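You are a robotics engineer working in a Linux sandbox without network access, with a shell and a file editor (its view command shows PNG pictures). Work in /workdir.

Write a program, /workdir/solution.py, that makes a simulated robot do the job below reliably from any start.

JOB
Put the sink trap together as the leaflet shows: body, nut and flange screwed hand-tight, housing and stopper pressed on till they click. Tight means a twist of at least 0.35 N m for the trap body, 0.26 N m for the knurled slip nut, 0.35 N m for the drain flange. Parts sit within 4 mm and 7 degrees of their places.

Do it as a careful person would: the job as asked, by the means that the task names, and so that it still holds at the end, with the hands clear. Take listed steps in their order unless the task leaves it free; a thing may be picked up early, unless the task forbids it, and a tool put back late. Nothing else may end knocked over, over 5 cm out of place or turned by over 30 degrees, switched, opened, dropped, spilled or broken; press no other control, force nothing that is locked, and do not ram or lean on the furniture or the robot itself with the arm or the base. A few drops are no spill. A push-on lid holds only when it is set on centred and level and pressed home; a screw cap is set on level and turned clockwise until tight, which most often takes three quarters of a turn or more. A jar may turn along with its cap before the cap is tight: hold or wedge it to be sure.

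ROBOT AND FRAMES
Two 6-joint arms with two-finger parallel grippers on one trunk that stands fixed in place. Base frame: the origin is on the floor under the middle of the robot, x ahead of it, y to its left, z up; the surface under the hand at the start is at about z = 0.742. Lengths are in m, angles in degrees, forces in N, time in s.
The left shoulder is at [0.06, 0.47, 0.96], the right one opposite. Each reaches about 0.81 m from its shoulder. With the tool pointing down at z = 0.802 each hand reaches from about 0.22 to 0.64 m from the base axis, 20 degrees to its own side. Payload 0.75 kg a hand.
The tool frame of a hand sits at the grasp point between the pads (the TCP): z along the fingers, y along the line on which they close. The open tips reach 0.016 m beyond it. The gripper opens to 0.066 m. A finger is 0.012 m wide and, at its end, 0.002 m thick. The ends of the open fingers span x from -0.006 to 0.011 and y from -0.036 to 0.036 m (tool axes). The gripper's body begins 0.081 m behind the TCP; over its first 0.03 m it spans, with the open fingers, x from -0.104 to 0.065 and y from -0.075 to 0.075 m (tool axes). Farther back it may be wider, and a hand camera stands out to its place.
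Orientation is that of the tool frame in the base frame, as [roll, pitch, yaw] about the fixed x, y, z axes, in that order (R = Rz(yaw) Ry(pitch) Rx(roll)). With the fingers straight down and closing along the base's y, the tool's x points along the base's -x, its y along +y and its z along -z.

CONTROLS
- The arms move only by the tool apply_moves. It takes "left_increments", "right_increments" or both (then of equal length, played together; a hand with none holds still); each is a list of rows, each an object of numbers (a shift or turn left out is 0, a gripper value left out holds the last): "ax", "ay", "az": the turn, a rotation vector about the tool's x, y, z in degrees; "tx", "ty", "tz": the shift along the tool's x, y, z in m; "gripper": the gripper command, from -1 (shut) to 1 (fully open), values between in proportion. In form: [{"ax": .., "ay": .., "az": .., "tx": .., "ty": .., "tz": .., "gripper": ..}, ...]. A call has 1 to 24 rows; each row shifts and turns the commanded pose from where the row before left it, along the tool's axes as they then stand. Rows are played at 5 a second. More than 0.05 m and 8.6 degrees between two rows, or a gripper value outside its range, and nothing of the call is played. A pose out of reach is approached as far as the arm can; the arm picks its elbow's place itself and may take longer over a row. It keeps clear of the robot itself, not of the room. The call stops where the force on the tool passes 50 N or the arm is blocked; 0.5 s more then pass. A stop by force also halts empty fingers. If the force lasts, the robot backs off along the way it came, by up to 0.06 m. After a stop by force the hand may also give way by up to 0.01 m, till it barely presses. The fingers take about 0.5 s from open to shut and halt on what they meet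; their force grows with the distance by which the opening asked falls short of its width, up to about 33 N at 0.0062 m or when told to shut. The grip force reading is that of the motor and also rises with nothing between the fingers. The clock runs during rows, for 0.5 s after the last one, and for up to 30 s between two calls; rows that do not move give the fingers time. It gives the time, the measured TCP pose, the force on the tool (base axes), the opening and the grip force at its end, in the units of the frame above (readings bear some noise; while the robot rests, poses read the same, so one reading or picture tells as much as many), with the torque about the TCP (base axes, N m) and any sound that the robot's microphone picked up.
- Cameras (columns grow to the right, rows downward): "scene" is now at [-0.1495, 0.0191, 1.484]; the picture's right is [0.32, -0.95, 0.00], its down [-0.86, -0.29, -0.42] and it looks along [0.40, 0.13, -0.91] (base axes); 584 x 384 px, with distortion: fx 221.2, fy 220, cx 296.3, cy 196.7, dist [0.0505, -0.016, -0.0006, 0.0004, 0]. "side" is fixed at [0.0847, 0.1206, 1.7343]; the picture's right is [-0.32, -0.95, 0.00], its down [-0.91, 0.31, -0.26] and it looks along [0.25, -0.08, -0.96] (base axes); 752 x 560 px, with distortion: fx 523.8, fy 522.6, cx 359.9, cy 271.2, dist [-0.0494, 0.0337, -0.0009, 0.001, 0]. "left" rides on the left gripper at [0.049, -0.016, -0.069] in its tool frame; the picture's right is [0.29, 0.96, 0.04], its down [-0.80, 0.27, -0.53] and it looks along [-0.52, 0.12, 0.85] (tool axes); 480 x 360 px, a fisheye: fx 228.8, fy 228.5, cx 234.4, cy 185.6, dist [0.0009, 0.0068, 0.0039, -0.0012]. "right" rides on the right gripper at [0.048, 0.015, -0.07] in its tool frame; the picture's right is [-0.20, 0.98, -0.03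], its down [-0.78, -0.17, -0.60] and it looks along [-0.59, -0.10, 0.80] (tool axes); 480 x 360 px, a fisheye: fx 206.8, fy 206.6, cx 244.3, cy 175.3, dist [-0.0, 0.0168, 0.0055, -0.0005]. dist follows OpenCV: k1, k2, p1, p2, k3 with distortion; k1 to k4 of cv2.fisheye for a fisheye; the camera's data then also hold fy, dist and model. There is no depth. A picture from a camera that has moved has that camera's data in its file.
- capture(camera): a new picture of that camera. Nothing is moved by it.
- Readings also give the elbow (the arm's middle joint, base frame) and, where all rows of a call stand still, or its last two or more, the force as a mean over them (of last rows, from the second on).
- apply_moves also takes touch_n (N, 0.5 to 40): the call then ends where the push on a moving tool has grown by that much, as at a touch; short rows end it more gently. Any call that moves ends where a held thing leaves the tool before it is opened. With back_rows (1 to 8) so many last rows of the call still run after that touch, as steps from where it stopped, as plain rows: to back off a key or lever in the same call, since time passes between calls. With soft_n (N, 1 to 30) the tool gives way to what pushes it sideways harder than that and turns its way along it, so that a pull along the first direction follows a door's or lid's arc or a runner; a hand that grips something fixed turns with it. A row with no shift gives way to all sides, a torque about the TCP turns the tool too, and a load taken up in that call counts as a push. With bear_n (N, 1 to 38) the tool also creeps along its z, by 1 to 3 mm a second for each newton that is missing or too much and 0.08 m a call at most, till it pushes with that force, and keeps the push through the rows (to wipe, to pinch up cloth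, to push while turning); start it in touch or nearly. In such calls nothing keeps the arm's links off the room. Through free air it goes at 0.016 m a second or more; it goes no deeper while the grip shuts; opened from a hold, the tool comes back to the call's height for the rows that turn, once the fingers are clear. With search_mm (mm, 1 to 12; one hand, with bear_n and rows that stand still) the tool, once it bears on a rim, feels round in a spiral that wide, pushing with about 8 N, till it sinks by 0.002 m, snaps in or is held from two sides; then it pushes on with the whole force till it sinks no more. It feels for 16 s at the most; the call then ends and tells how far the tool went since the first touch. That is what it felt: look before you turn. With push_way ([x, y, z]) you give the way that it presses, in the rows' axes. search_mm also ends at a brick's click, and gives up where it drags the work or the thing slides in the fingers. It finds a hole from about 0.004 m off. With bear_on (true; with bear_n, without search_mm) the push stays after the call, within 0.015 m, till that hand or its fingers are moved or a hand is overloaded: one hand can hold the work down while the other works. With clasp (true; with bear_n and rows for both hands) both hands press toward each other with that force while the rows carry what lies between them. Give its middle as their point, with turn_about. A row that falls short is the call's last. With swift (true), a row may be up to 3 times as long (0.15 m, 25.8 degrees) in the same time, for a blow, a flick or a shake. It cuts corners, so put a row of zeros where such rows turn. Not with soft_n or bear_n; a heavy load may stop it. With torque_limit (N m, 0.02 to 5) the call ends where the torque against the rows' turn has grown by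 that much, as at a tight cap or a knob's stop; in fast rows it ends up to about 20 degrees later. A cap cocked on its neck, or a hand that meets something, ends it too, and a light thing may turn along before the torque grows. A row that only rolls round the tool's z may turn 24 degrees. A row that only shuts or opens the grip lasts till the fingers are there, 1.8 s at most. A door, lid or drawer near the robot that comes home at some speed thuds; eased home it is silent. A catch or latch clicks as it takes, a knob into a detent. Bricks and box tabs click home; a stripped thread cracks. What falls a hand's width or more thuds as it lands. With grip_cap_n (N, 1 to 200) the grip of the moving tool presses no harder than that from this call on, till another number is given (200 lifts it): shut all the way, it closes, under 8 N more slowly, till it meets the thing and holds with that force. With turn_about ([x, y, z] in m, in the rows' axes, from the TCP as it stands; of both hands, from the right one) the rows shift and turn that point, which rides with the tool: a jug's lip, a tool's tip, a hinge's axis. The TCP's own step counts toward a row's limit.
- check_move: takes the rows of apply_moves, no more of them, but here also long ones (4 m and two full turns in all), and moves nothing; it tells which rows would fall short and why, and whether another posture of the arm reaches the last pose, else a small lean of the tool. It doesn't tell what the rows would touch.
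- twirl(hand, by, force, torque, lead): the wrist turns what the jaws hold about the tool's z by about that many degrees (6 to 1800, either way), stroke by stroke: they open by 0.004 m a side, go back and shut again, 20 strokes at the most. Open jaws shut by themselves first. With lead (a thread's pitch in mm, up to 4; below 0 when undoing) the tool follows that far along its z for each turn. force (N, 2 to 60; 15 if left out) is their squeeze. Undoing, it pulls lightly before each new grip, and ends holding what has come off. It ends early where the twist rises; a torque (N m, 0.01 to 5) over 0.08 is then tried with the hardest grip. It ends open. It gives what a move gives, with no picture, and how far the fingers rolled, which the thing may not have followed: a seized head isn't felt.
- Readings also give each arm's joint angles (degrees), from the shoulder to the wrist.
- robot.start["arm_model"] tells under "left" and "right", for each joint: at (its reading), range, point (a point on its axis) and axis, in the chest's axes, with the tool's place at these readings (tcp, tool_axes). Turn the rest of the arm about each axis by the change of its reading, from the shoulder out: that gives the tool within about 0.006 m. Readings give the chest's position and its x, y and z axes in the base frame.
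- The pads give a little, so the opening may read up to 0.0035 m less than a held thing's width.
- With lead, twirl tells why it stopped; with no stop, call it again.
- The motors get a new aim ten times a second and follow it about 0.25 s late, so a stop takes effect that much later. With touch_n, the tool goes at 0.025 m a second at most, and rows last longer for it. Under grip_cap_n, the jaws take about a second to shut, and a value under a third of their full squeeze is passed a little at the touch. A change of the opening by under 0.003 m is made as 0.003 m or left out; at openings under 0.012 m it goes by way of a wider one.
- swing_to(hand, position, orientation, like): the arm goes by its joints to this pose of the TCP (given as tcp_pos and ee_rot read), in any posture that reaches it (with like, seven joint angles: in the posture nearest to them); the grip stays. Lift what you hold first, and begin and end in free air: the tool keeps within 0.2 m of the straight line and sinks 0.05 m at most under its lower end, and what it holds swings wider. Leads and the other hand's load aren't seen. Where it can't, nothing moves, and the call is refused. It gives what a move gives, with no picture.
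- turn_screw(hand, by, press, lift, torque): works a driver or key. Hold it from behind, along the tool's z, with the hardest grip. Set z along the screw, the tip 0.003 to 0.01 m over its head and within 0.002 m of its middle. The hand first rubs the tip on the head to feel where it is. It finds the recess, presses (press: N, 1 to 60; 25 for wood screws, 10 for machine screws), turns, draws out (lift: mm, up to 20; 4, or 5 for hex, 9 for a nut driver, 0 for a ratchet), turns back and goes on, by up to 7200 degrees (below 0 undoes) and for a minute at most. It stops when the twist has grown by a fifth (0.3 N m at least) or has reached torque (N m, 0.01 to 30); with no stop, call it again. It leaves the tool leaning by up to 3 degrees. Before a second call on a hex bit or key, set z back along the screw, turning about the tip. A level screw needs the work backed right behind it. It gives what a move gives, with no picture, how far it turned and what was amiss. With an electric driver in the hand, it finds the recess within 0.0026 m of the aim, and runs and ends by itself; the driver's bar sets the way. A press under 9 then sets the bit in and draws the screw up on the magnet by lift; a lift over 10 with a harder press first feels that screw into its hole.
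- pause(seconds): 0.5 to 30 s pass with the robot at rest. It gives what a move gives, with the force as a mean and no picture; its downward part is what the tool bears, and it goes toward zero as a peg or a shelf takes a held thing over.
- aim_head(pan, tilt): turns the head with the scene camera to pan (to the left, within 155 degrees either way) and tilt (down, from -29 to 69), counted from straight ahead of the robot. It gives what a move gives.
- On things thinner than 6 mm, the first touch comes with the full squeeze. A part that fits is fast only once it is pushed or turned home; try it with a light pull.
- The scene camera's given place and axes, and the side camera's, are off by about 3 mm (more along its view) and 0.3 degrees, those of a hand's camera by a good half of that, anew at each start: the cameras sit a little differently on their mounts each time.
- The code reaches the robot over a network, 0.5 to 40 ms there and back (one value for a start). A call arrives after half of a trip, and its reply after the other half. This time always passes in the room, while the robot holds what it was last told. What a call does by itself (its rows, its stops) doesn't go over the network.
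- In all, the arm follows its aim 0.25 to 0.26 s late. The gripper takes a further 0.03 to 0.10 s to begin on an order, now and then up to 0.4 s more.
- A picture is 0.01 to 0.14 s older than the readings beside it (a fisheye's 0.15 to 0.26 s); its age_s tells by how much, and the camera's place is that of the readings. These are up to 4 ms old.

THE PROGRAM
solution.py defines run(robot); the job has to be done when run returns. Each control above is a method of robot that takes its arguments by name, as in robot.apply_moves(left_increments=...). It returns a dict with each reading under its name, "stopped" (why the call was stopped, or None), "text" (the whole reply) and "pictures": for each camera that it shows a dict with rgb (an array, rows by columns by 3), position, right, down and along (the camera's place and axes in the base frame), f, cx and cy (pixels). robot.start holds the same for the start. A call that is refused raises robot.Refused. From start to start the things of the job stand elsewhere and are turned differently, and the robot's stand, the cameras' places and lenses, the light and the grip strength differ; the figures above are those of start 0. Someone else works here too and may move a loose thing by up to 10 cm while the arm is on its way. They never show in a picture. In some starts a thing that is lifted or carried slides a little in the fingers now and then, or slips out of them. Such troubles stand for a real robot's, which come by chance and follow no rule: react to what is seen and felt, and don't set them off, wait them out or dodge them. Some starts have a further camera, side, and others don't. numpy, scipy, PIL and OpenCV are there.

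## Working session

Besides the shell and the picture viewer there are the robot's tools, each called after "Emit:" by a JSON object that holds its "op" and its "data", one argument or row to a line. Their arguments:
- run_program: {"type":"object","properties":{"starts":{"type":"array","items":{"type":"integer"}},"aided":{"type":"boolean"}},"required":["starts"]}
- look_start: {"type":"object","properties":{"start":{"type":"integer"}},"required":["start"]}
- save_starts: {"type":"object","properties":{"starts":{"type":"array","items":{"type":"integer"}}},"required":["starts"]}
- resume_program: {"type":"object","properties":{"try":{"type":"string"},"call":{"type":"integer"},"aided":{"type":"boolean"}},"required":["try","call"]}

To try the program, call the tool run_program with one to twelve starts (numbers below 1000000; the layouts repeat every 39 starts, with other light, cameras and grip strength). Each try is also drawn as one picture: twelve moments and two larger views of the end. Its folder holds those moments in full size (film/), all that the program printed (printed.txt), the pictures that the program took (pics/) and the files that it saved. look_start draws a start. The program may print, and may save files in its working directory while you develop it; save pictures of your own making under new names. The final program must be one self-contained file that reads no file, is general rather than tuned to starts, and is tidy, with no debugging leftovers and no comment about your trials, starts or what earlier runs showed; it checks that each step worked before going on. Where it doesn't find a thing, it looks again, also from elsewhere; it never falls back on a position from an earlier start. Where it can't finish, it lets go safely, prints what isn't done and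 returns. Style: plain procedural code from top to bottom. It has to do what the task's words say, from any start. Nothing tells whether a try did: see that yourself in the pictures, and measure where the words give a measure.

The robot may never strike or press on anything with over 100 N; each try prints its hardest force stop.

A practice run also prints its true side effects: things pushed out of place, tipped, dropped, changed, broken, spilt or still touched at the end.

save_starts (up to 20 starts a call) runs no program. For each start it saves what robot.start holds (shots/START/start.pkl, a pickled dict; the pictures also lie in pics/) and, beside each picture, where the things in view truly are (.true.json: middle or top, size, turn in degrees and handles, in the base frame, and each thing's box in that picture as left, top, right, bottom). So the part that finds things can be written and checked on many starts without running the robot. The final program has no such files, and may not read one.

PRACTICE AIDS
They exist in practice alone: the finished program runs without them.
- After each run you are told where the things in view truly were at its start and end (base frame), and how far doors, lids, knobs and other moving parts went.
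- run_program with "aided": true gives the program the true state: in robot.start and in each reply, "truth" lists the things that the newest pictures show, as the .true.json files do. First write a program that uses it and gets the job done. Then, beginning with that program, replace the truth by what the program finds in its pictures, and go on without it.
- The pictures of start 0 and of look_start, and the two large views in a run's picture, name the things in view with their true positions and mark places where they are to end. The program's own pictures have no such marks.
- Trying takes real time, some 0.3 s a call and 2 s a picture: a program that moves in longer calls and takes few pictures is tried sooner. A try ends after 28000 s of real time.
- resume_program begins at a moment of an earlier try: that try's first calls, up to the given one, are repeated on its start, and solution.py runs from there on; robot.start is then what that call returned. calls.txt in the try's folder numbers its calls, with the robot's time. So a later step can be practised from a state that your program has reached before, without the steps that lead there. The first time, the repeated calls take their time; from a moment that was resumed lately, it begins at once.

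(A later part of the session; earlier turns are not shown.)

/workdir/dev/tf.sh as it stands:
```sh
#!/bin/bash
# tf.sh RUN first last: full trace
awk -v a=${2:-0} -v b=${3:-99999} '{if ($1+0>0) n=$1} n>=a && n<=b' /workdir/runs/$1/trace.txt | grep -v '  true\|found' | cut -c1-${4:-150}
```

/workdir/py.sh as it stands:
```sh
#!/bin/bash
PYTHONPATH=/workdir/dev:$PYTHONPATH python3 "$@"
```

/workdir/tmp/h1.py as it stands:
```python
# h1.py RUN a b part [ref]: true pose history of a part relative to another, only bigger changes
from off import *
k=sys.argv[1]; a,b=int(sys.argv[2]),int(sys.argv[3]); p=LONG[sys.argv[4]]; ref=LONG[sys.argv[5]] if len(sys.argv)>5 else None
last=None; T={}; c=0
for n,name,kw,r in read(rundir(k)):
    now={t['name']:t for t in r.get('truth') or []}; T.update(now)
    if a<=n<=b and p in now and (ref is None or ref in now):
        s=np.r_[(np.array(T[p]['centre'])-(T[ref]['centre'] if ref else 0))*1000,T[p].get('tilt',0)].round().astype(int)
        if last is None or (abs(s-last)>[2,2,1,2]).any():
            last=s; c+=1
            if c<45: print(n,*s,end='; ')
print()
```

```bash
cd /workdir; ./py.sh tmp/h1.py 62_39 276 340 cup; ./py.sh tmp/h1.py 62_39 276 340 body cup; dev/tf.sh 062_start39 296 322 190 | sed 's/moved.*tilt \[/tilt [/' | awk '/ fit /{k=$1 $3; if(k!=p && l) print l; l=$0; p=k; next} {if(l) print l; l=""; print}' | cut -c1-135; cat tmp/q2.py; ./py.sh tmp/h1.py 62_42 1469 1540 stopper
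```

```text
276 393 134 771 0; 317 394 133 795 1; 318 390 94 821 2; 319 392 97 787 1; 321 440 171 795 16; 324 440 172 813 16; 325 522 21 776 16; 328 521 18 776 19; 332 517 14 777 20; 333 512 11 778 21; 334 508 7 778 22; 336 500 12 773 5; 337 501 11 774 8; 
276 131 -126 2 0; 297 132 -127 25 0; 299 22 -46 65 1; 300 4 -31 66 1; 302 60 38 73 15; 304 -7 -1 103 1; 305 -9 1 82 1; 306 -9 0 66 1; 307 -9 1 64 1; 308 -9 1 61 1; 309 -9 1 58 1; 310 -8 1 56 1; 311 -8 1 54 1; 314 -7 0 51 1; 317 -9 2 49 1; 318 5 8 49 2; 321 14 -1 47 16; 328 15 -3 47 19; 333 15 -7 46 21; 336 8 5 48 5; 337 10 3 48 8; 
296 shut w 37.2 | z 47.3 gap 34.7 F [-1.16  1.28  5.02] Mz -0.02 
298 fit body x1 held score 0.47 tilt [ 0.79 -0.28] z 24.5 | err [ 0.33 -0.21 -1.12] ttilt 0 yaw -31.0
303 fit body x1 held score 0.49 tilt [ 0.96 -0.92] z 67.8 | err [ 1.73  0.46 -2.05] ttilt 15 yaw -29.0
303 fit cup x1  score 0.52 tilt [-0.00  0.00] z -0.7 | err [ 1.59 -0.61 -0.42] ttilt 0 yaw -180.0
307   down want 2.0 miss [-0.95  0.22  9.93] push 0.0 | z 113.1 gap 34.7 F [ 0.30 -0.60 -1.30] Mz 0.06 
308   down want 2.0 miss [-0.69  0.14  6.93] push 0.0 | z 109.9 gap 34.7 F [-0.50 -0.60 -0.70] Mz 0.06 
309   down want 2.0 miss [-0.94  0.63  4.32] push 0.0 | z 107.0 gap 34.7 F [-1.20  1.10 -0.70] Mz 0.09 
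310   down want 2.0 miss [ 0.05  0.44  2.52] push 0.1 | z 105.1 gap 34.7 F [-0.20  0.90  0.20] Mz 0.06 
311   down want 2.0 miss [-0.20  0.71  0.20] push 0.0 | z 102.6 gap 34.7 F [-0.20  1.80 -0.70] Mz 0.08 
312 fit body x1 held score 0.51 tilt [ 0.33  0.05] z 54.6 | err [ 0.32  1.31 -1.04] ttilt 1 yaw 75.0
313   down want 2.0 miss [ 0.10 -0.56  6.35] push 0.3 | z 101.1 gap 34.7 F [-0.40  1.10 -0.90] Mz 0.05 
314   down want 2.0 miss [ 0.96 -1.47  4.44] push 0.2 | z 99.1 gap 34.7 F [ 0.70  0.10 -0.50] Mz 0.05 
315   down want 2.0 miss [ 1.21 -1.26  3.97] push 1.7 | z 98.6 gap 34.7 F [-0.30 -3.30  6.20] Mz 0.12 
316   down want 2.0 miss [ 1.16 -1.15  4.03] push 3.8 | z 98.6 gap 34.7 F [ 0.80 -5.10 10.00] Mz 0.13 
316 rests 2.03 | z 98.6 gap 34.7 F [ 0.80 -5.10 10.00] Mz 0.13 
322 fit body x1 held score 0.53 tilt [ 1.50 -1.51] z 65.4 | err [ 0.86  0.50 -1.94] ttilt 16 yaw -30.0
322 fit cup x1  score 0.08 tilt [ 0.00  0.00] z 1.7 | err [-44.07 -70.80 -22.14] ttilt 16 yaw 75.0
322 TROUBLE the cup doesn't show where it was ['add_part', 'set_on', 'check_trap']
from off import *
k=sys.argv[1]; a,b=int(sys.argv[2]),int(sys.argv[3]); names=sys.argv[4:]
for n,name,kw,r in read(rundir(k)):
    if a<=n<=b and 'left_tcp_pos' in r:
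        h=[x for x in('left','right') if x+'_increments' in kw or kw.get('camera')==x or kw.get('hand')==x]; h=h[0] if h else 'left'
        rows=kw.get(h+'_increments',[])
        T={t['name']:t for t in r.get('truth') or []}
        print(n,name[:5],h[0],len(rows),'t%.1f'%r['t'],np.array(r[h+'_tcp_pos'])*1000,'gap',r[h+'_finger_gap'],'gf',r[h+'_gripper_force'],'F',r[h+'_wrist_force'],r.get('heard') or '',*[(x,(np.array(T[LONG[x]]['centre'])*1000).round().astype(int).tolist(),T[LONG[x]].get('tilt'),T[LONG[x]]['yaw']) for x in names if LONG[x] in T])
1469 445 -314 750 0; 1488 446 -314 774 0; 1490 549 -151 756 173; 
```

```bash
cd /workdir && ./py.sh dev/audit.py 62_58 62_60 62_61 62_62 62_63 62_64 62_40 62_41 62_42 | cut -c1-200
```

```text
62_58 body 1248° 0.54/0.50 back -4 | nut 1172° 0.45/0.39 back 1 | flange 912° 0.57/0.53 back -1 | off strainer 2.1 tilt cup 0
      g:s6 f-1 s0 w:s4 f1 s5 f1 s6 f1 s5 f1 s4 f1 s4 f1 s3 s:s5 s4 f0 s2 
62_60 body 1347° 0.53/0.49 back -2 | nut 1348° 0.36/0.35 back 0 | flange 1329° 0.57/0.51 back 1 | off strainer 1.7 tilt cup 0
      g:s6 f0 s0 w:s1 f1 s1 n:f0 s:s2 f1 s1 
62_61 body 1266° 0.61/0.56 back -6 | nut 1263° 0.45/0.35 back -1 | flange 1237° 0.56/0.54 back 0 | off pipe 1.3 tilt cup 0
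      g:s6 f1 s2 w:s1 f-0 s0 s:s0 f0 s0 
62_62 body 1334° 0.59/0.52 back -8 | nut 1328° 0.48/0.42 back 0 | flange 1311° 0.62/0.56 back 0 | off flange 1.5 tilt cup 0
      g:s5 f-2 s1 w:s3 f-3 s2 n:f-1 s:s2 f-1 s2 
62_63 body 1248° 0.60/0.53 back -3 | nut 1262° 0.43/0.38 back 1 | flange 1239° 0.58/0.55 back 1 | off strainer 1.4 tilt cup 0
      g:s1 f0 s0 w:s0 f0 s1 s:s3 f0 s1 
62_64 body 1106° 0.60/0.54 back -5 | nut 1106° 0.48/0.46 back 0 | flange 959° 0.58/0.56 back 0 | off strainer 2.4 tilt cup 0
      g:s8 f1 s1 w:s0 f1 s0 s:s2 f0 s1 
62_40 body 1270° 0.64/0.57 back -4 | nut 1271° 0.47/0.45 back 0 | flange 1251° 0.49/0.39 back 0 | off flange 1.6 tilt cup 0
      g:s6 f-0 s0 w:s0 f-0 s0 s:s3 f-0 s0 
62_41 body 1251° 0.57/0.54 back -5 | nut 1130° 0.53/0.49 back 1 | flange 1081° 0.74/0.66 back 0 | off seal 1.5 tilt cup 0
      g:s2 f0 s2 w:s40 sp s0 f0 s0 s:s2 f-0 s1 
62_42 body 1221° 0.53/0.47 back -7 | nut 1257° 0.47/0.41 back 0 | flange 1179° 0.57/0.47 back 0 | off stopper 303.4 tilt stopper 173
      g:s5 f-2 s1 w:s0 f-2 s1 s:s2 f-1 s1 
```

```bash
cd /workdir && wc -l src/*.py && cat src/80_build.py
```

```text
   13 src/00_head.py
   73 src/10_math.py
  205 src/20_arm.py
   50 src/30_cam.py
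  155 src/35_calib.py
  230 src/40_parts.py
   42 src/50_survey.py
  267 src/55_find.py
  179 src/60_moves.py
  157 src/70_look.py
  191 src/75_grasp.py
  405 src/80_build.py
   56 src/90_run.py
 2023 total


# ---------------------------------------------------------------- putting the trap together

# The leaflet's steps: the part that each one goes on, and the height of its underside above the cup's,
# in mm at the nominal size, when it is just set on and when it is home.
STEPS = dict(
    cup=Record(on=None, rest=0.0, home=0.0),
    strainer=Record(on="cup", rest=7.7, home=7.7), gasket=Record(on="cup", rest=39.7, home=39.7),
    body=Record(on="cup", rest=49.2, home=42.6, twist=0.35), pipe=Record(on="body", rest=67.2, home=67.2),
    washer=Record(on="pipe", rest=98.8, home=98.8), nut=Record(on="pipe", rest=96.8, home=90.9, twist=0.26),
    housing=Record(on="pipe", rest=128.8, home=127.8), seal=Record(on="housing", rest=160.8, home=160.8),
    flange=Record(on="housing", rest=159.6, home=153.6, twist=0.35),
    stopper=Record(on="flange", rest=161.9, home=160.9))
STROKE = 155 * DEG
PITCH = 2.0
# A thread takes about three turns; more or less, depending on where it catches.
SHORTEST_THREAD = 740 * DEG
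LONGEST_THREAD = 1100 * DEG


def top_of_trap(job):
    return max((top_of(job, part) for part in trap_parts(job)), key=lambda top: top[2])


def put_at(job, part, height):
    part.frame = pose(np.eye(3), on_axis(job, height))


def clear_trap(job, arm):
    rise(job, arm, max(top_of_trap(job)[2] - apply(tool_pose(arm), TIP)[2], 0) + 24 * MM)


def free_side(arm, yaw):
    """The way from the fingers to the middle of the ring that they hold."""
    return np.sign(arm.holds.frame[1, 3]) * leaning(yaw, 0)[:, 1]


def entry_pose(job, arm, yaw, nudge):
    """Tool pose that has the held part just over the rim that it goes on. A ring dips its free side over
    the rim, since the finger inside it can go no deeper."""
    part = arm.holds
    rim = top_of(job, job.parts[STEPS[part.name].on]) + nudge
    if part.name not in RINGS:
        return carry_pose(arm, pose(np.eye(3), rim + 3 * MM * UP), yaw)
    free = free_side(arm, yaw)
    ring = pose(turn_onto(UP, UP + 0.14 * free), rim + 1 * MM * free)
    tool = carry_pose(arm, ring, yaw)
    lowest = min(apply(tool, TIP)[2] - 4.5 * MM * abs(tool[2, 0]), apply(ring, -part.shape[0, 0] * free)[2])
    return shifted(tool, (rim[2] - lowest + 10 * MM) * UP)


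def lower_part(job, arm, entry):
    """Lower the held part from its entry pose until it rests; tells whether it has gone in."""
    part, step = arm.holds, STEPS[arm.holds.name]
    depth = top_of(job, job.parts[step.on])[2] - on_axis(job, step.rest)[2] + 3 * MM
    left = feed(job, arm, shifted(entry, -(depth + 2 * MM) * UP)) - 2 * MM
    trace(job, arm, "rests", left / MM)
    return left < (1.8 if part.name == "body" else 4) * MM


def hook_ring(job, arm, entry, yaw):
    """Hook a ring's free side over the rim and draw it against the neck, so that its held side clears the rim."""
    if feed(job, arm, shifted(entry, -8 * MM * UP), 1.5) > 3 * MM:
        return False
    q = true_angles(arm)
    sweep = jacobian(arm, q, entry[:3, 3])[:3, 0] @ free_side(arm, yaw)
    pull = -(4 * MM + miss_of(arm, entry) @ free_side(arm, yaw)) / sweep
    slack, arm.side[0] = (np.sign(pull) - arm.side[0]) * friction(arm, q)[0], np.sign(pull)
    drive(job, arm, [arm.aim + (pull + slack) * share * np.eye(6)[0] for share in (0.5, 1)], rest=1)
    trace(job, arm, "hooked", miss_of(arm, entry) / MM, free_side(arm, yaw))
    return True


def set_on(job, arm, yaw):
    """Bring the held part to the trap and lower it until it rests; try again a little aside if it lands on the rim."""
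    part, job.heard = arm.holds, ""
    base = job.parts[STEPS[part.name].on]
    for x, y in ((0, 0), (0, 0), (1, 0), (-1, 0), (0, 1), (0, -1)):
        shots = two_views(job, arm, [base])
        check_load(job, arm, shots)
        nudge = about(2, yaw) @ [x, y, 0] * 1.5 * MM + check_trap(job, shots, base, error=7 * MM)
        entry = entry_pose(job, arm, yaw, nudge)
        travel(job, arm, shifted(entry, run_up(arm, entry)))
        for _ in range(3):
            line_up(job, arm, entry)
            check_load(job, arm, [snap(job, arm)])
            entry = entry_pose(job, arm, yaw, nudge)
            if length(miss_of(arm, entry)[:2]) < 1.4 * MM:
                break
        if hook_ring(job, arm, entry, yaw) if part.name in RINGS else lower_part(job, arm, entry):
            away = shifted(tool_pose(arm), 2 * MM * UP + 1.5 * MM * free_side(arm, yaw))
            let_go(job, arm)
            if part.name in RINGS:
                straight(job, arm, away)
            put_at(job, part, STEPS[part.name].rest)
            part.heading, part.turned = yaw, 0.0
            job.built.append(part.name)
            return clear_trap(job, arm)
        straight(job, arm, shifted(entry, 22 * MM * UP))
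    raise RuntimeError("the %s doesn't go on the %s" % (part.name, base.name))


def upright_pose(arm, point, angle, off=0.0):
    """The hand straight above a point, with its wrist rolled to an angle and the fingertips at the point."""
    rotation = leaning(outward(arm, point) - angle - arm.errors[5], 0)
    return pose(rotation, point - rotation @ [off, 0, TIP[2]])


def look_down(job, part, high=0.2 * MM, error=0.2 * MM):
    """Hover over the trap and look at it from both sides of the hand's axis."""
    arm = job.worker
    set_fingers(job, arm, OPEN)
    above = upright_pose(arm, top_of_trap(job) + 2 * MM * UP, np.pi - STROKE)
    travel(job, arm, shifted(above, run_up(arm, above)))
    shots = [snap(job, arm)]
    roll(job, arm, -np.pi, 23 * DEG)
    shots.append(snap(job, arm))
    move_parts(trap_parts(job), pose(np.eye(3), check_trap(job, shots, part, high, error)))
    return shots


def see_seated(job, part):
    """See that a part that only stands in the trap has sunk to its seat."""
    look_down(job, part, 1.5 * MM, 6 * MM)
    trace(job, job.worker, "seated", height_of(job, part.frame[:3, 3]) - STEPS[part.name].home, (job.parts["cup"].frame[2, 3] - job.board) / MM)
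    if abs(height_of(job, part.frame[:3, 3]) - STEPS[part.name].home) > 3.5:
        raise RuntimeError("the %s isn't in its seat" % part.name)
    put_at(job, part, STEPS[part.name].home)


def roll_across(job, direction):
    """Roll the hovering hand forward, no more than needed, until its fingers stand on both sides of a heading."""
    angle = (outward(job.worker, top_of_trap(job)) - direction + STROKE) % np.pi
    roll(job, job.worker, angle, 23 * DEG)
    return angle - STROKE


def reach_down(job, height, gap, off=0.0, angle=-STROKE, force=4.0):
    """Lower the fingertips along the trap to a height or until they press; returns the height that they are at."""
    arm = job.worker
    set_fingers(job, arm, gap)
    line_up(job, arm, upright_pose(arm, top_of_trap(job) + 2 * MM * UP, angle, off), 1.3 * MM)
    feed(job, arm, upright_pose(arm, on_axis(job, height), angle, off), force)
    trace(job, arm, "reached", height)
    return height_of(job, apply(tool_pose(arm), TIP))


def bear(job, arm, force):
    """Press straight down from where the hand is, with no push to the side."""
    q = true_angles(arm)
    arm.side = np.eye(6)[1] * (force > 0)
    aim = q + lead(arm, q) + pressing(arm, q, force)
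    drive(job, arm, [(arm.aim + aim) / 2, aim], rest=2)
    trace(job, arm, "bear", force)


def centre_ring(job, ring, angle):
    """Close the fingers round the shoulder under a ring, which shoves the ring off the neck's rim to the middle."""
    arm, step = job.worker, STEPS[ring.name]
    reach_down(job, step.home - 2, OPEN, TIP[0], angle)
    set_fingers(job, arm, grip_width(job, job.parts[step.on]) - 2 * MM)
    set_fingers(job, arm, OPEN)
    clear_trap(job, arm)


def free_washer(job, angle):
    """Spread the fingertips inside the pipe, which shoves the high side of a cocked washer out over the rim."""
    arm, pipe = job.worker, job.parts["pipe"]
    reach_down(job, height_of(job, top_of(job, pipe)) - 5, 0, TIP[0], angle)
    set_fingers(job, arm, 2 * pipe.shape[0, 0] * job.scale - 6 * MM)
    trace(job, arm, "ring spread")
    set_fingers(job, arm, 0)
    clear_trap(job, arm)


def push_ring(job, ring, top, angle, stretch=5):
    """Push a ring down with both fingertips, which its neck guides, and harder over the last stretch, where it may
    fit tightly. Returns how far above its seat it is then felt, in mm."""
    arm, neck = job.worker, job.parts[STEPS[ring.name].on]
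    gap = (2 * neck.shape[-1, 1] + 0.6 * (ring.shape[0, 1] - ring.shape[0, 0])) * job.scale
    felt = reach_down(job, top - 4, gap, TIP[0], angle, 12) - top
    for force in (12, 17, 22):
        if 0.8 < felt < stretch:
            bear(job, arm, force)
            felt = height_of(job, apply(tool_pose(arm), TIP)) - top
    trace(job, arm, "ring felt", felt)
    bear(job, arm, 0)
    set_fingers(job, arm, gap + 14 * MM)
    clear_trap(job, arm)
    return felt


def seat_ring(job, ring):
    """Work a ring down until it is felt and seen in its seat, which also tells how high the trap stands.
    A cocked ring gives way best at its high side, which is most often where the fingers held it."""
    step, felt = STEPS[ring.name], np.inf
    top = step.home + SHAPES[ring.name][0][3]
    for count, aside in enumerate(np.array([0, 0, 60, 120, 30, 90, 150, 0, 60, 120]) * DEG):
        shots = look_down(job, job.parts[step.on])
        lift, *slope = see_gasket(job, shots, top) if ring.name == "gasket" else see_ring(job, shots, ring)
        trace(job, job.worker, "ring seen", lift, length(slope), np.arctan2(*slope[::-1]) / DEG)
        if felt + lift < -2.3:
            break
        if max(felt, lift - 1) < 1.8 + 0.2 * count:
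            if ring.name != "gasket":
                move_parts(trap_parts(job), pose(np.eye(3), 0.6 * felt * MM * UP))
            return
        cocked = length(slope) > max(2, 5.5 - lift)
        angle = roll_across(job, np.arctan2(slope[0], -slope[1]) if cocked else ring.heading - aside)
        if cocked and ring.name == "washer" and lift > 25 and count % 3 < 2:
            free_washer(job, angle)
        elif cocked and ring.name != "washer" and count % 3 == (ring.name == "gasket"):
            centre_ring(job, ring, angle)
        else:
            felt = push_ring(job, ring, top, angle, 5 if ring.name == "seal" else 7 + count / 2)
    raise RuntimeError("the %s isn't felt in its seat" % ring.name)


def press_home(job, part):
    """Press on the housing's shoulder or the stopper's cap, harder and harder, until it clicks."""
    arm, step = job.worker, STEPS[part.name]
    look_down(job, part)
    if part.name == "housing":
        face, gap = step.rest + SHAPES["housing"][1][3], 2 * part.shape[-1, 1] * job.scale + 4 * MM
    else:
        face, gap = step.rest + SHAPES["stopper"][1][3], 14 * MM
    if abs(reach_down(job, face - 5, gap, TIP[0]) - face) > 3.5:
        raise RuntimeError("the %s isn't felt on the trap" % part.name)
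    if part.name == "housing":
        set_fingers(job, arm, 0)
    for force in range(4, 44, 3):
        bear(job, arm, force)
        if arm.force[2] > 41 or "snap" in job.heard and force > 8:
            break
    bear(job, arm, 0)
    set_fingers(job, arm, gap + 6 * MM)
    clear_trap(job, arm)
    if "snap" not in job.heard:
        raise RuntimeError("the %s didn't click" % part.name)
    put_at(job, part, step.home)


def hold_pose(job, arm, part, back):
    """The hand round the cup or the housing from the side; at the housing it tips up to keep under the other one."""
    height, lean = dict(cup=(17, 90), housing=(21, 100))[part.name]
    point = apply(part.frame, height * MM * job.scale * UP)
    rotation = leaning(outward(arm, point), lean * DEG)
    return pose(rotation, point - rotation @ [4 * MM, 0, 10 * MM] - back * heading(outward(arm, point)))


def come_beside(job, arm, part, lift=0.0):
    set_fingers(job, arm, OPEN)
    travel(job, arm, shifted(hold_pose(job, arm, part, 130 * MM), (lift + 25 * MM) * UP))


def hold(job, arm, part):
    """Take hold of a part of the trap from the side, so that it can't turn along."""
    shots = []
    for back in (80 * MM, 45 * MM):
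        straight(job, arm, hold_pose(job, arm, part, back), free=True)
        shots.insert(0, snap(job, arm))
    higher = check_trap(job, shots, part, error=8 * MM)
    goal = shifted(hold_pose(job, arm, part, 0), higher)
    if feed(job, arm, goal, 4, heading(outward(arm, top_of_trap(job)))) > 3 * MM:
        raise RuntimeError("the fingers didn't get round the %s" % part.name)
    shut_on(job, arm, part)
    bear(job, arm, 0)


def withdraw(job, arm):
    """Open a level hand and draw it back from the trap."""
    tool = tool_pose(arm)
    way = 140 * MM - length((on_axis(job, 0) - tool[:3, 3])[:2])
    if tool[2, 2] > -0.3 and way > 20 * MM:
        set_fingers(job, arm, OPEN)
        straight(job, arm, shifted(tool_pose(arm), -way * unit(tool[:3, 2] * [1, 1, 0])))


def grip_from_above(job, part, level, angle=-STROKE):
    height = height_of(job, part.frame[:3, 3]) + level
    if reach_down(job, height, grip_opening(job, part, level), angle=angle) > height + 4:
        raise RuntimeError("the fingers didn't get round the %s" % part.name)
    shut_on(job, job.worker, part, level)


def turn_by(job, part, angle, pace):
    """Turn the gripped part clockwise; returns the twist that is then felt."""
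    arm = job.worker
    roll(job, arm, angle, pace)
    part.turned += angle
    put_at(job, part, max(height_of(job, part.frame[:3, 3]) - PITCH * angle / (2 * np.pi), STEPS[part.name].home))
    trace(job, arm, "turn", part.turned / DEG, arm.read[5] / DEG, (arm.aim - arm.read)[5] / DEG, other_arm(job, arm).moment[2], tool_pose(arm)[:2, 3] / MM)
    return arm.moment[2]


def run_down(job, part, force, until=np.inf):
    """Turn quickly, pressing lightly, to the end of the stroke or until the twist rises or the hand wanders."""
    arm, start = job.worker, tool_pose(job.worker)
    bear(job, arm, force)
    while arm.read[5] < STROKE - 5 * DEG and part.turned < until:
        twist = turn_by(job, part, min(45 * DEG, STROKE - arm.read[5]), 16 * DEG)
        if twist > 0.25 or length((tool_pose(arm) - start)[:2, 3]) > 9 * MM:
            part.turned = max(part.turned, LONGEST_THREAD)
            break
    bear(job, arm, 0)


def tighten(job, part):
    """Turn in small steps, to the end of the stroke or until the twist stays well over the one asked for
    or the pads slip. Returns the highest twist that was felt."""
    arm, twists, wanted = job.worker, np.zeros(2), STEPS[part.name].twist
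    while arm.read[5] < STROKE and twists[-2:].min() < wanted + 0.18 and (twists > 0.25).sum() < 9:
        step = 6 if twists[-1] < 0.2 else 2 if twists[-1] < wanted + 0.18 else 0.5
        twists = np.r_[twists, turn_by(job, part, step * DEG, 7 * DEG)]
    bear(job, arm, 0)
    return np.convolve(twists, [0.5, 0.5]).max()


def tighten_in_air(job, part, level, angle):
    """Lift the trap by the part, high enough for the other hand to hold the cup, tighten the part,
    and stand the trap back on the board."""
    arm, helper, cup = job.worker, other_arm(job, job.worker), job.parts["cup"]
    for lift in np.arange(65, 150, 10) * MM:
        if all(clearance(job, helper, shifted(hold_pose(job, helper, cup, back), lift * UP), OPEN, job.built) > 12 * MM
               for back in np.arange(0, 140, 10) * MM):
            break
    come_beside(job, helper, cup, lift)
    grip_from_above(job, part, level, angle)
    built, start = trap_parts(job), tool_pose(arm)
    frames = [each.frame for each in built]
    try:
        rise(job, arm, lift)
        move_parts(built, tool_pose(arm) @ inverse(start))
        hold(job, helper, cup)
        return tighten(job, part)
    finally:
        for each, frame in zip(built, frames):
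            each.frame = frame
        withdraw(job, helper)
        if grips(job, arm, part, level):
            down = upright_pose(arm, apply(start, TIP * UP), arm.read[5])
            line_up(job, arm, shifted(down, 4 * MM * UP), 4 * MM)
            feed(job, arm, shifted(down, -8 * MM * UP), 3)


def above_home(job, part):
    """How far a part still has to go down its thread, in mm. The shiny nut's height shows poorly, so it is felt."""
    home = STEPS[part.name].home
    if part.name == "nut" and height_of(job, part.frame[:3, 3]) > home + 2:
        put_at(job, part, home + push_ring(job, part, home + SHAPES["nut"][0][3], -STROKE))
    return height_of(job, part.frame[:3, 3]) - home


def screw(job, part):
    """Turn a part clockwise, stroke by stroke, until it is tight. The housing turns freely on the pipe,
    so the other hand holds it all along against the flange."""
    arm, helper, twists = job.worker, other_arm(job, job.worker), [0.0]
    if part.name == "flange":
        park(job, arm)
        come_beside(job, helper, job.parts["housing"])
        hold(job, helper, job.parts["housing"])
    shots = look_down(job, part, 1.5 * MM)
    for margin in (0.1, 0.1, 0.1, 0.1, 0.1, 0.08, 0.06, 0.04):
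        if part.name == "flange":
            grip_from_above(job, part, GRIP_AT["flange"])
            run_down(job, part, 3, SHORTEST_THREAD)
            if part.turned >= SHORTEST_THREAD:
                twists.append(tighten(job, part))
        elif part.turned < LONGEST_THREAD or above_home(job, part) > 3.2:
            grip_from_above(job, part, GRIP_AT[part.name])
            run_down(job, part, 8 if part.turned < LONGEST_THREAD else 15)
        elif part.name == "body":
            twists.append(tighten_in_air(job, part, 22, roll_across(job, outlet_heading(job, shots))))
        else:
            twists.append(tighten_in_air(job, part, GRIP_AT["nut"], -STROKE))
        set_fingers(job, arm, arm.gap + 16 * MM)
        centre_trap(job, tool_pose(arm)[:3, 3])
        clear_trap(job, arm)
        shots = look_down(job, part, 1.5 * MM)
        tight = max(twists) > STEPS[part.name].twist + margin
        if tight:
            break
    withdraw(job, helper)
    park(job, helper)
    if not tight or above_home(job, part) > 3:
        raise RuntimeError("the %s isn't screwed home" % part.name)


FINISH = dict(strainer=see_seated, gasket=seat_ring, body=screw, pipe=see_seated, washer=seat_ring, nut=screw,
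              housing=press_home, seal=seat_ring, flange=screw, stopper=press_home)


def add_part(job, part):
    if part.name not in job.built:
        stand_up(job, part)
        if part.name == "cup":
            move_cup(job)
        else:
            grasp = best_grasp(job, part, part.frame, pose(np.eye(3), top_of(job, job.parts[STEPS[part.name].on])))
            take(job, part, grasp)
            set_on(job, grasp.arm, grasp.then)
    if part.name in FINISH:
        park(job, other_arm(job, job.worker))
        FINISH[part.name](job, part)
```

```bash
cd /workdir && cat src/90_run.py src/75_grasp.py
```

```text
# ---------------------------------------------------------------- the job

RETRIES = 5


def stand_back(job):
    """From wherever a step has ended: let go of the trap, put back what a hand carries, and take both hands clear."""
    for arm in sorted(job.arms, key=lambda arm: -tool_pose(arm)[2, 2]):
        if arm.holds and grips(job, arm, arm.holds):
            rise(job, arm, 20 * MM)
            set_down(job, arm, arm.came_from)
        elif arm.holds:
            let_go(job, arm)
        withdraw(job, arm)
        set_fingers(job, arm, arm.gap + 12 * MM)
        rise(job, arm, 20 * MM)
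        park(job, arm)
        swing(job, arm, PARKED)


def attempt(job, name, *steps):
    """Take steps until one goes wrong; tells whether all of them worked. Whatever the trouble is, the program
    has to go on, if only to let go."""
    try:
        for step, *things in steps:
            step(job, *things)
    except Exception as trouble:
        print("%s: %s" % (name, trouble))
        trace_trouble(job, trouble)
        return False
    return True


def build_all(job, names):
    """Add the parts in the leaflet's order, looking again after any trouble; returns the names that are left."""
    for k, name in enumerate(names):
        part = job.parts[name]
        if not (attempt(job, name, [add_part, part]) or any(
                attempt(job, name, [stand_back], [look_again, part], [add_part, part]) for _ in range(RETRIES))):
            return names[k:]
        trace_done(job, part)
    return []


def run(robot):
    job = Record(robot=robot, arms=[make_arm(robot.start, name) for name in ("left", "right")], heard="", built=[])
    take_readings(job, robot.start)
    if not any(attempt(job, "looking round", [find_everything, higher * MM]) for higher in (0, 15, 30)):
        print("Not done: the parts weren't all found, so nothing is put together.")
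        return
    left = build_all(job, list(STEPS))
    if not attempt(job, "standing back", [stand_back]):
        attempt(job, "letting go", *[[set_fingers, arm, OPEN] for arm in job.arms], [stand_back])
    print("Not done: %s." % ", ".join(left) if left else "The trap is put together.")


# ---------------------------------------------------------------- taking parts

# Height of the fingertips above the underside of a part that is carried, in mm at the nominal size.
GRIP_AT = dict(cup=22, strainer=43, gasket=0, body=45.5, pipe=55, washer=1.5, nut=3, housing=19, seal=2,
               flange=13, stopper=16)


def grip_width(job, part, level=None):
    """How wide a part is between fingers whose tips are at a level."""
    if part.name in RINGS:
        return (part.shape[0, 1] - part.shape[0, 0]) * job.scale
    return 2 * job.scale * part.shape[part.shape[:, 3] > (level or GRIP_AT[part.name]) * MM, 1].max()


def grip_opening(job, part, level=None):
    return min(grip_width(job, part, level) + 14 * MM, OPEN)


def grip_pose(job, arm, part, frame, yaw, lean):
    """Tool pose that takes a part, lying at this frame, round its middle or, if a ring, by its wall.
    The lean counts from the part's axis."""
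    rotation = turn_onto(UP, frame[:3, 2]) @ leaning(yaw, lean)
    point = apply(frame, (GRIP_AT[part.name] * MM * job.scale + 4 * MM * abs(np.sin(lean))) * UP)
    if part.name in RINGS:
        point = point - np.sign(arm.mount[1, 3]) * rotation[:, 1] * part.shape[0, :2].mean() * job.scale
        return pose(rotation, point - rotation @ TIP)
    deeper = min(np.interp(abs(lean) / DEG, (45, 80), (0, 7)) * MM, grip_width(job, part) / 4)
    return pose(rotation, point - rotation @ (TIP + [(8 * MM - deeper) * np.sin(lean) - 1 * MM, 0, -deeper]))


def strain_of(arm, tool):
    """How awkward a pose is for the arm: near the end of its reach, or with the forearm twisted."""
    q = solve(arm, tool)
    if q is None or q[4] < 10 * DEG:
        return np.inf
    return (0.025 / spare_reach(arm, q)) ** 2 + q[3] ** 2 + 0.03 * q[5] ** 2 + (0.3 / q[4]) ** 2


def easiest(job, arm, part, frame, yaws, lean, skip):
    """The cost and the heading of the grip that the arm takes most easily and with most room.
    Neither finger may reach below the part, and a leaning ring is best pinched at its side."""
    best, gap, options = (np.inf, 0), grip_opening(job, part), []
    for yaw in yaws:
        tool = grip_pose(job, arm, part, frame, yaw, lean)
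        if apply(tool, TIP)[2] - abs(tool[2, 1]) * gap / 2 > heights(job, copy_at(part, frame))[0] - 1 * MM:
            strain = max(strain_of(arm, tool), strain_of(arm, shifted(tool, 30 * MM * UP)))
            options.append((strain + 60 * tool[2, 1] ** 2 * (part.name in RINGS), yaw, tool))
    for strain, yaw, tool in sorted(options):
        if strain >= best[0]:
            break
        room = min(clearance(job, arm, shifted(tool, z * UP), gap, skip) for z in (0, 30 * MM))
        if room > -5 * MM:
            best = min(best, (strain + (19 * MM / (room + 7 * MM)) ** 4, yaw))
    return best


def best_grasp(job, part, start, target, leans=(0, 10, 20, 30, 40, 50)):
    """Choose the arm, the hand's lean and its headings for taking a part at one frame and setting it at another.
    A ring is set down with the hand heading outward, so that the arm's first joint alone can draw it aside."""
    options, yaws = [], np.arange(24) * 15 * DEG
    for arm in job.arms:
        last_yaws = outward(arm, target[:3, 3]) + (yaws[:1] if part.name in RINGS else yaws)
        for lean in np.array(leans) * DEG:
            first, yaw = easiest(job, arm, part, start, outward(arm, start[:3, 3]) + yaws, lean, [part.name])
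            last, then = easiest(job, arm, part, target, last_yaws, lean, [part.name] + job.built)
            options.append(Record(cost=first + 1.5 * last + 2 * lean ** 2, arm=arm, lean=lean, yaw=yaw, then=then,
                                  target=target))
    return min(options, key=lambda option: option.cost)


def grips(job, arm, part, level=None):
    width = grip_width(job, part, level)
    return max(width - 4.5 * MM, 0.4 * MM) < arm.gap < width + 2.5 * MM


def shut_on(job, arm, part, level=None):
    set_fingers(job, arm, 0)
    trace(job, arm, "shut", grip_width(job, part, level))
    if not grips(job, arm, part, level):
        raise RuntimeError("the fingers didn't shut on the %s" % part.name)


def take(job, part, grasp):
    """Look at a part from just above, pick it up and see how it sits in the fingers."""
    if np.isinf(grasp.cost):
        raise RuntimeError("no hand can take the %s to its place" % part.name)
    arm = grasp.arm
    trace(job, arm, "===== take " + part.name + " " + arm.name, grasp.lean / DEG, grasp.yaw / DEG, grasp.then / DEG, grasp.cost)
    park(job, other_arm(job, arm))
    goal = grip_pose(job, arm, part, part.frame, grasp.yaw, grasp.lean)
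    above = (heights(job, part)[1] - apply(goal, TIP)[2] + 2 * MM + 6 * MM * abs(goal[2, 0])) * UP
    set_fingers(job, arm, max(grip_opening(job, part), 40 * MM))
    travel(job, arm, shifted(goal, above + run_up(arm, goal)))
    if refit(job, [snap(job, arm)], [part], wide=8 * MM, high=5 * MM) < FOUND:
        raise RuntimeError("the %s doesn't show where it was" % part.name)
    goal = grip_pose(job, arm, part, part.frame, grasp.yaw, grasp.lean)
    set_fingers(job, arm, grip_opening(job, part))
    line_up(job, arm, shifted(goal, above), 2 * MM)
    left = feed(job, arm, goal)
    if left > (7 if part.name == "body" else 4) * MM:
        raise RuntimeError("the fingers didn't get round the %s" % part.name)
    if left > 1 * MM and part.name == "body":
        rise(job, arm, 2.5 * MM)  # off its shoulder
    shut_on(job, arm, part)
    arm.came_from = Record(target=part.frame, then=grasp.yaw)
    part.frame, part.hand, arm.holds = inverse(tool_pose(arm)) @ part.frame, arm, part
    rise(job, arm, 25 * MM)
    check_load(job, arm, [snap(job, arm)])


def let_go(job, arm):
    part = arm.holds
    part.frame, part.hand, arm.holds = place_of(part), None, None
    set_fingers(job, arm, 13 * MM if part.name in RINGS else grip_opening(job, part))


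def carry_pose(arm, target, yaw):
    """Tool pose that brings the held part to a target frame, with the hand toward a heading."""
    frame, rotation = arm.holds.frame, leaning(yaw, 0)
    rotation = turn_onto(UP, target[:3, 2]) @ turn_onto(rotation @ frame[:3, 2], UP) @ rotation
    return pose(rotation, target[:3, 3] - rotation @ frame[:3, 3])


def set_down(job, arm, plan):
    """Lower the held part to the plan's target until it is felt to rest, and let it go."""
    part, goal = arm.holds, carry_pose(arm, plan.target, plan.then)
    travel(job, arm, shifted(goal, 8 * MM * UP + run_up(arm, goal)))
    see_load(job, arm, [snap(job, arm)])
    goal = carry_pose(arm, plan.target, plan.then)
    line_up(job, arm, shifted(goal, 6 * MM * UP), 5 * MM)
    feed(job, arm, shifted(goal, -10 * MM * UP), 2)
    let_go(job, arm)
    part.frame = pose(plan.target[:3, :3], [*part.frame[:2, 3], plan.target[2, 3]])
    rise(job, arm, heights(job, part)[1] - apply(tool_pose(arm), TIP)[2] + 20 * MM)


def board_places(job, part):
    """Free places on the board, and a cost for those with little room or near the outermost parts."""
    places = job.board_outline.mean(0) + lattice((0.2, 0.3, 0), 5 * MM)
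    inside = np.array([cv2.pointPolygonTest(np.float32(job.board_outline[:, :2]), p[:2], True) for p in places])
    taken = job.rails + [middle_of(job, other) for other in job.parts.values() if other is not part]
    room = np.min([length((places - spot)[:, :2]) for spot in taken], 0)
    good = (inside > 0) & (room > 62 * MM)
    return places[good], (6 * MM / (inside[good] + 2 * MM)) ** 2 + (30 * MM / (room[good] - 58 * MM)) ** 2


def move_cup(job):
    """Stand the cup where one hand can work on the trap from straight above and the other reaches it too."""
    cup = job.parts["cup"]
    places, cost = board_places(job, cup)
    reach = np.array([length((places - arm.shoulder)[:, :2]) for arm in job.arms])
    for span, limit, ease in zip(np.sort(reach, 0), (0.555, 0.75), (0.025, 0.08)):
        cost += (ease / np.maximum(limit - span, 1e-4)) ** 2
    best = np.argmin(cost + np.maximum(0.36 - places[:, 0], 0) / 0.02)
    job.worker = job.arms[reach[:, best].argmin()]
    grasp = best_grasp(job, cup, cup.frame, pose(np.eye(3), places[best]))
    take(job, cup, grasp)
    set_down(job, grasp.arm, grasp)
    job.built = ["cup"]


def plan_turn_over(job, part):
    """A move that stands a fallen part up or, where no hand can, lays it so that one can next time."""
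    places, cost = board_places(job, part)
    cost += (length(places - middle_of(job, part)) / 0.2) ** 2 + ((places[:, 0] - 0.36) / 0.06) ** 2
    if job.built:
        cost += (0.15 / length((places - on_axis(job, 0))[:, :2])) ** 4
    upright, *others = [shifted(frame, places[cost.argmin()]) for frame in resting_frames(job, part)]
    direct = best_grasp(job, part, part.frame, upright, range(0, 90, 10))
    if direct.cost < 15:
        return direct
    frames = [frame for frame in others if frame[2, 2] > -0.3][::2]
    later = [best_grasp(job, part, frame, upright, (30, 50, 70)).cost for frame in frames]
    options = [(direct.cost, direct)]
    for k in np.argsort(later)[:5]:
        first = best_grasp(job, part, part.frame, frames[k], (-135, -120, -90, -60, 60, 90, 120, 135))
        options.append((first.cost + later[k], first))
    return min(options, key=lambda option: option[0])[1]


def stand_up(job, part):
    for _ in range(4):
        if part.name in RINGS or angle_between(part.frame[:3, 2], UP) < 25 * DEG:
            return
        grasp = plan_turn_over(job, part)
        take(job, part, grasp)
        set_down(job, grasp.arm, grasp)
        look_again(job, part)
    raise RuntimeError("the %s can't be stood up" % part.name)
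```

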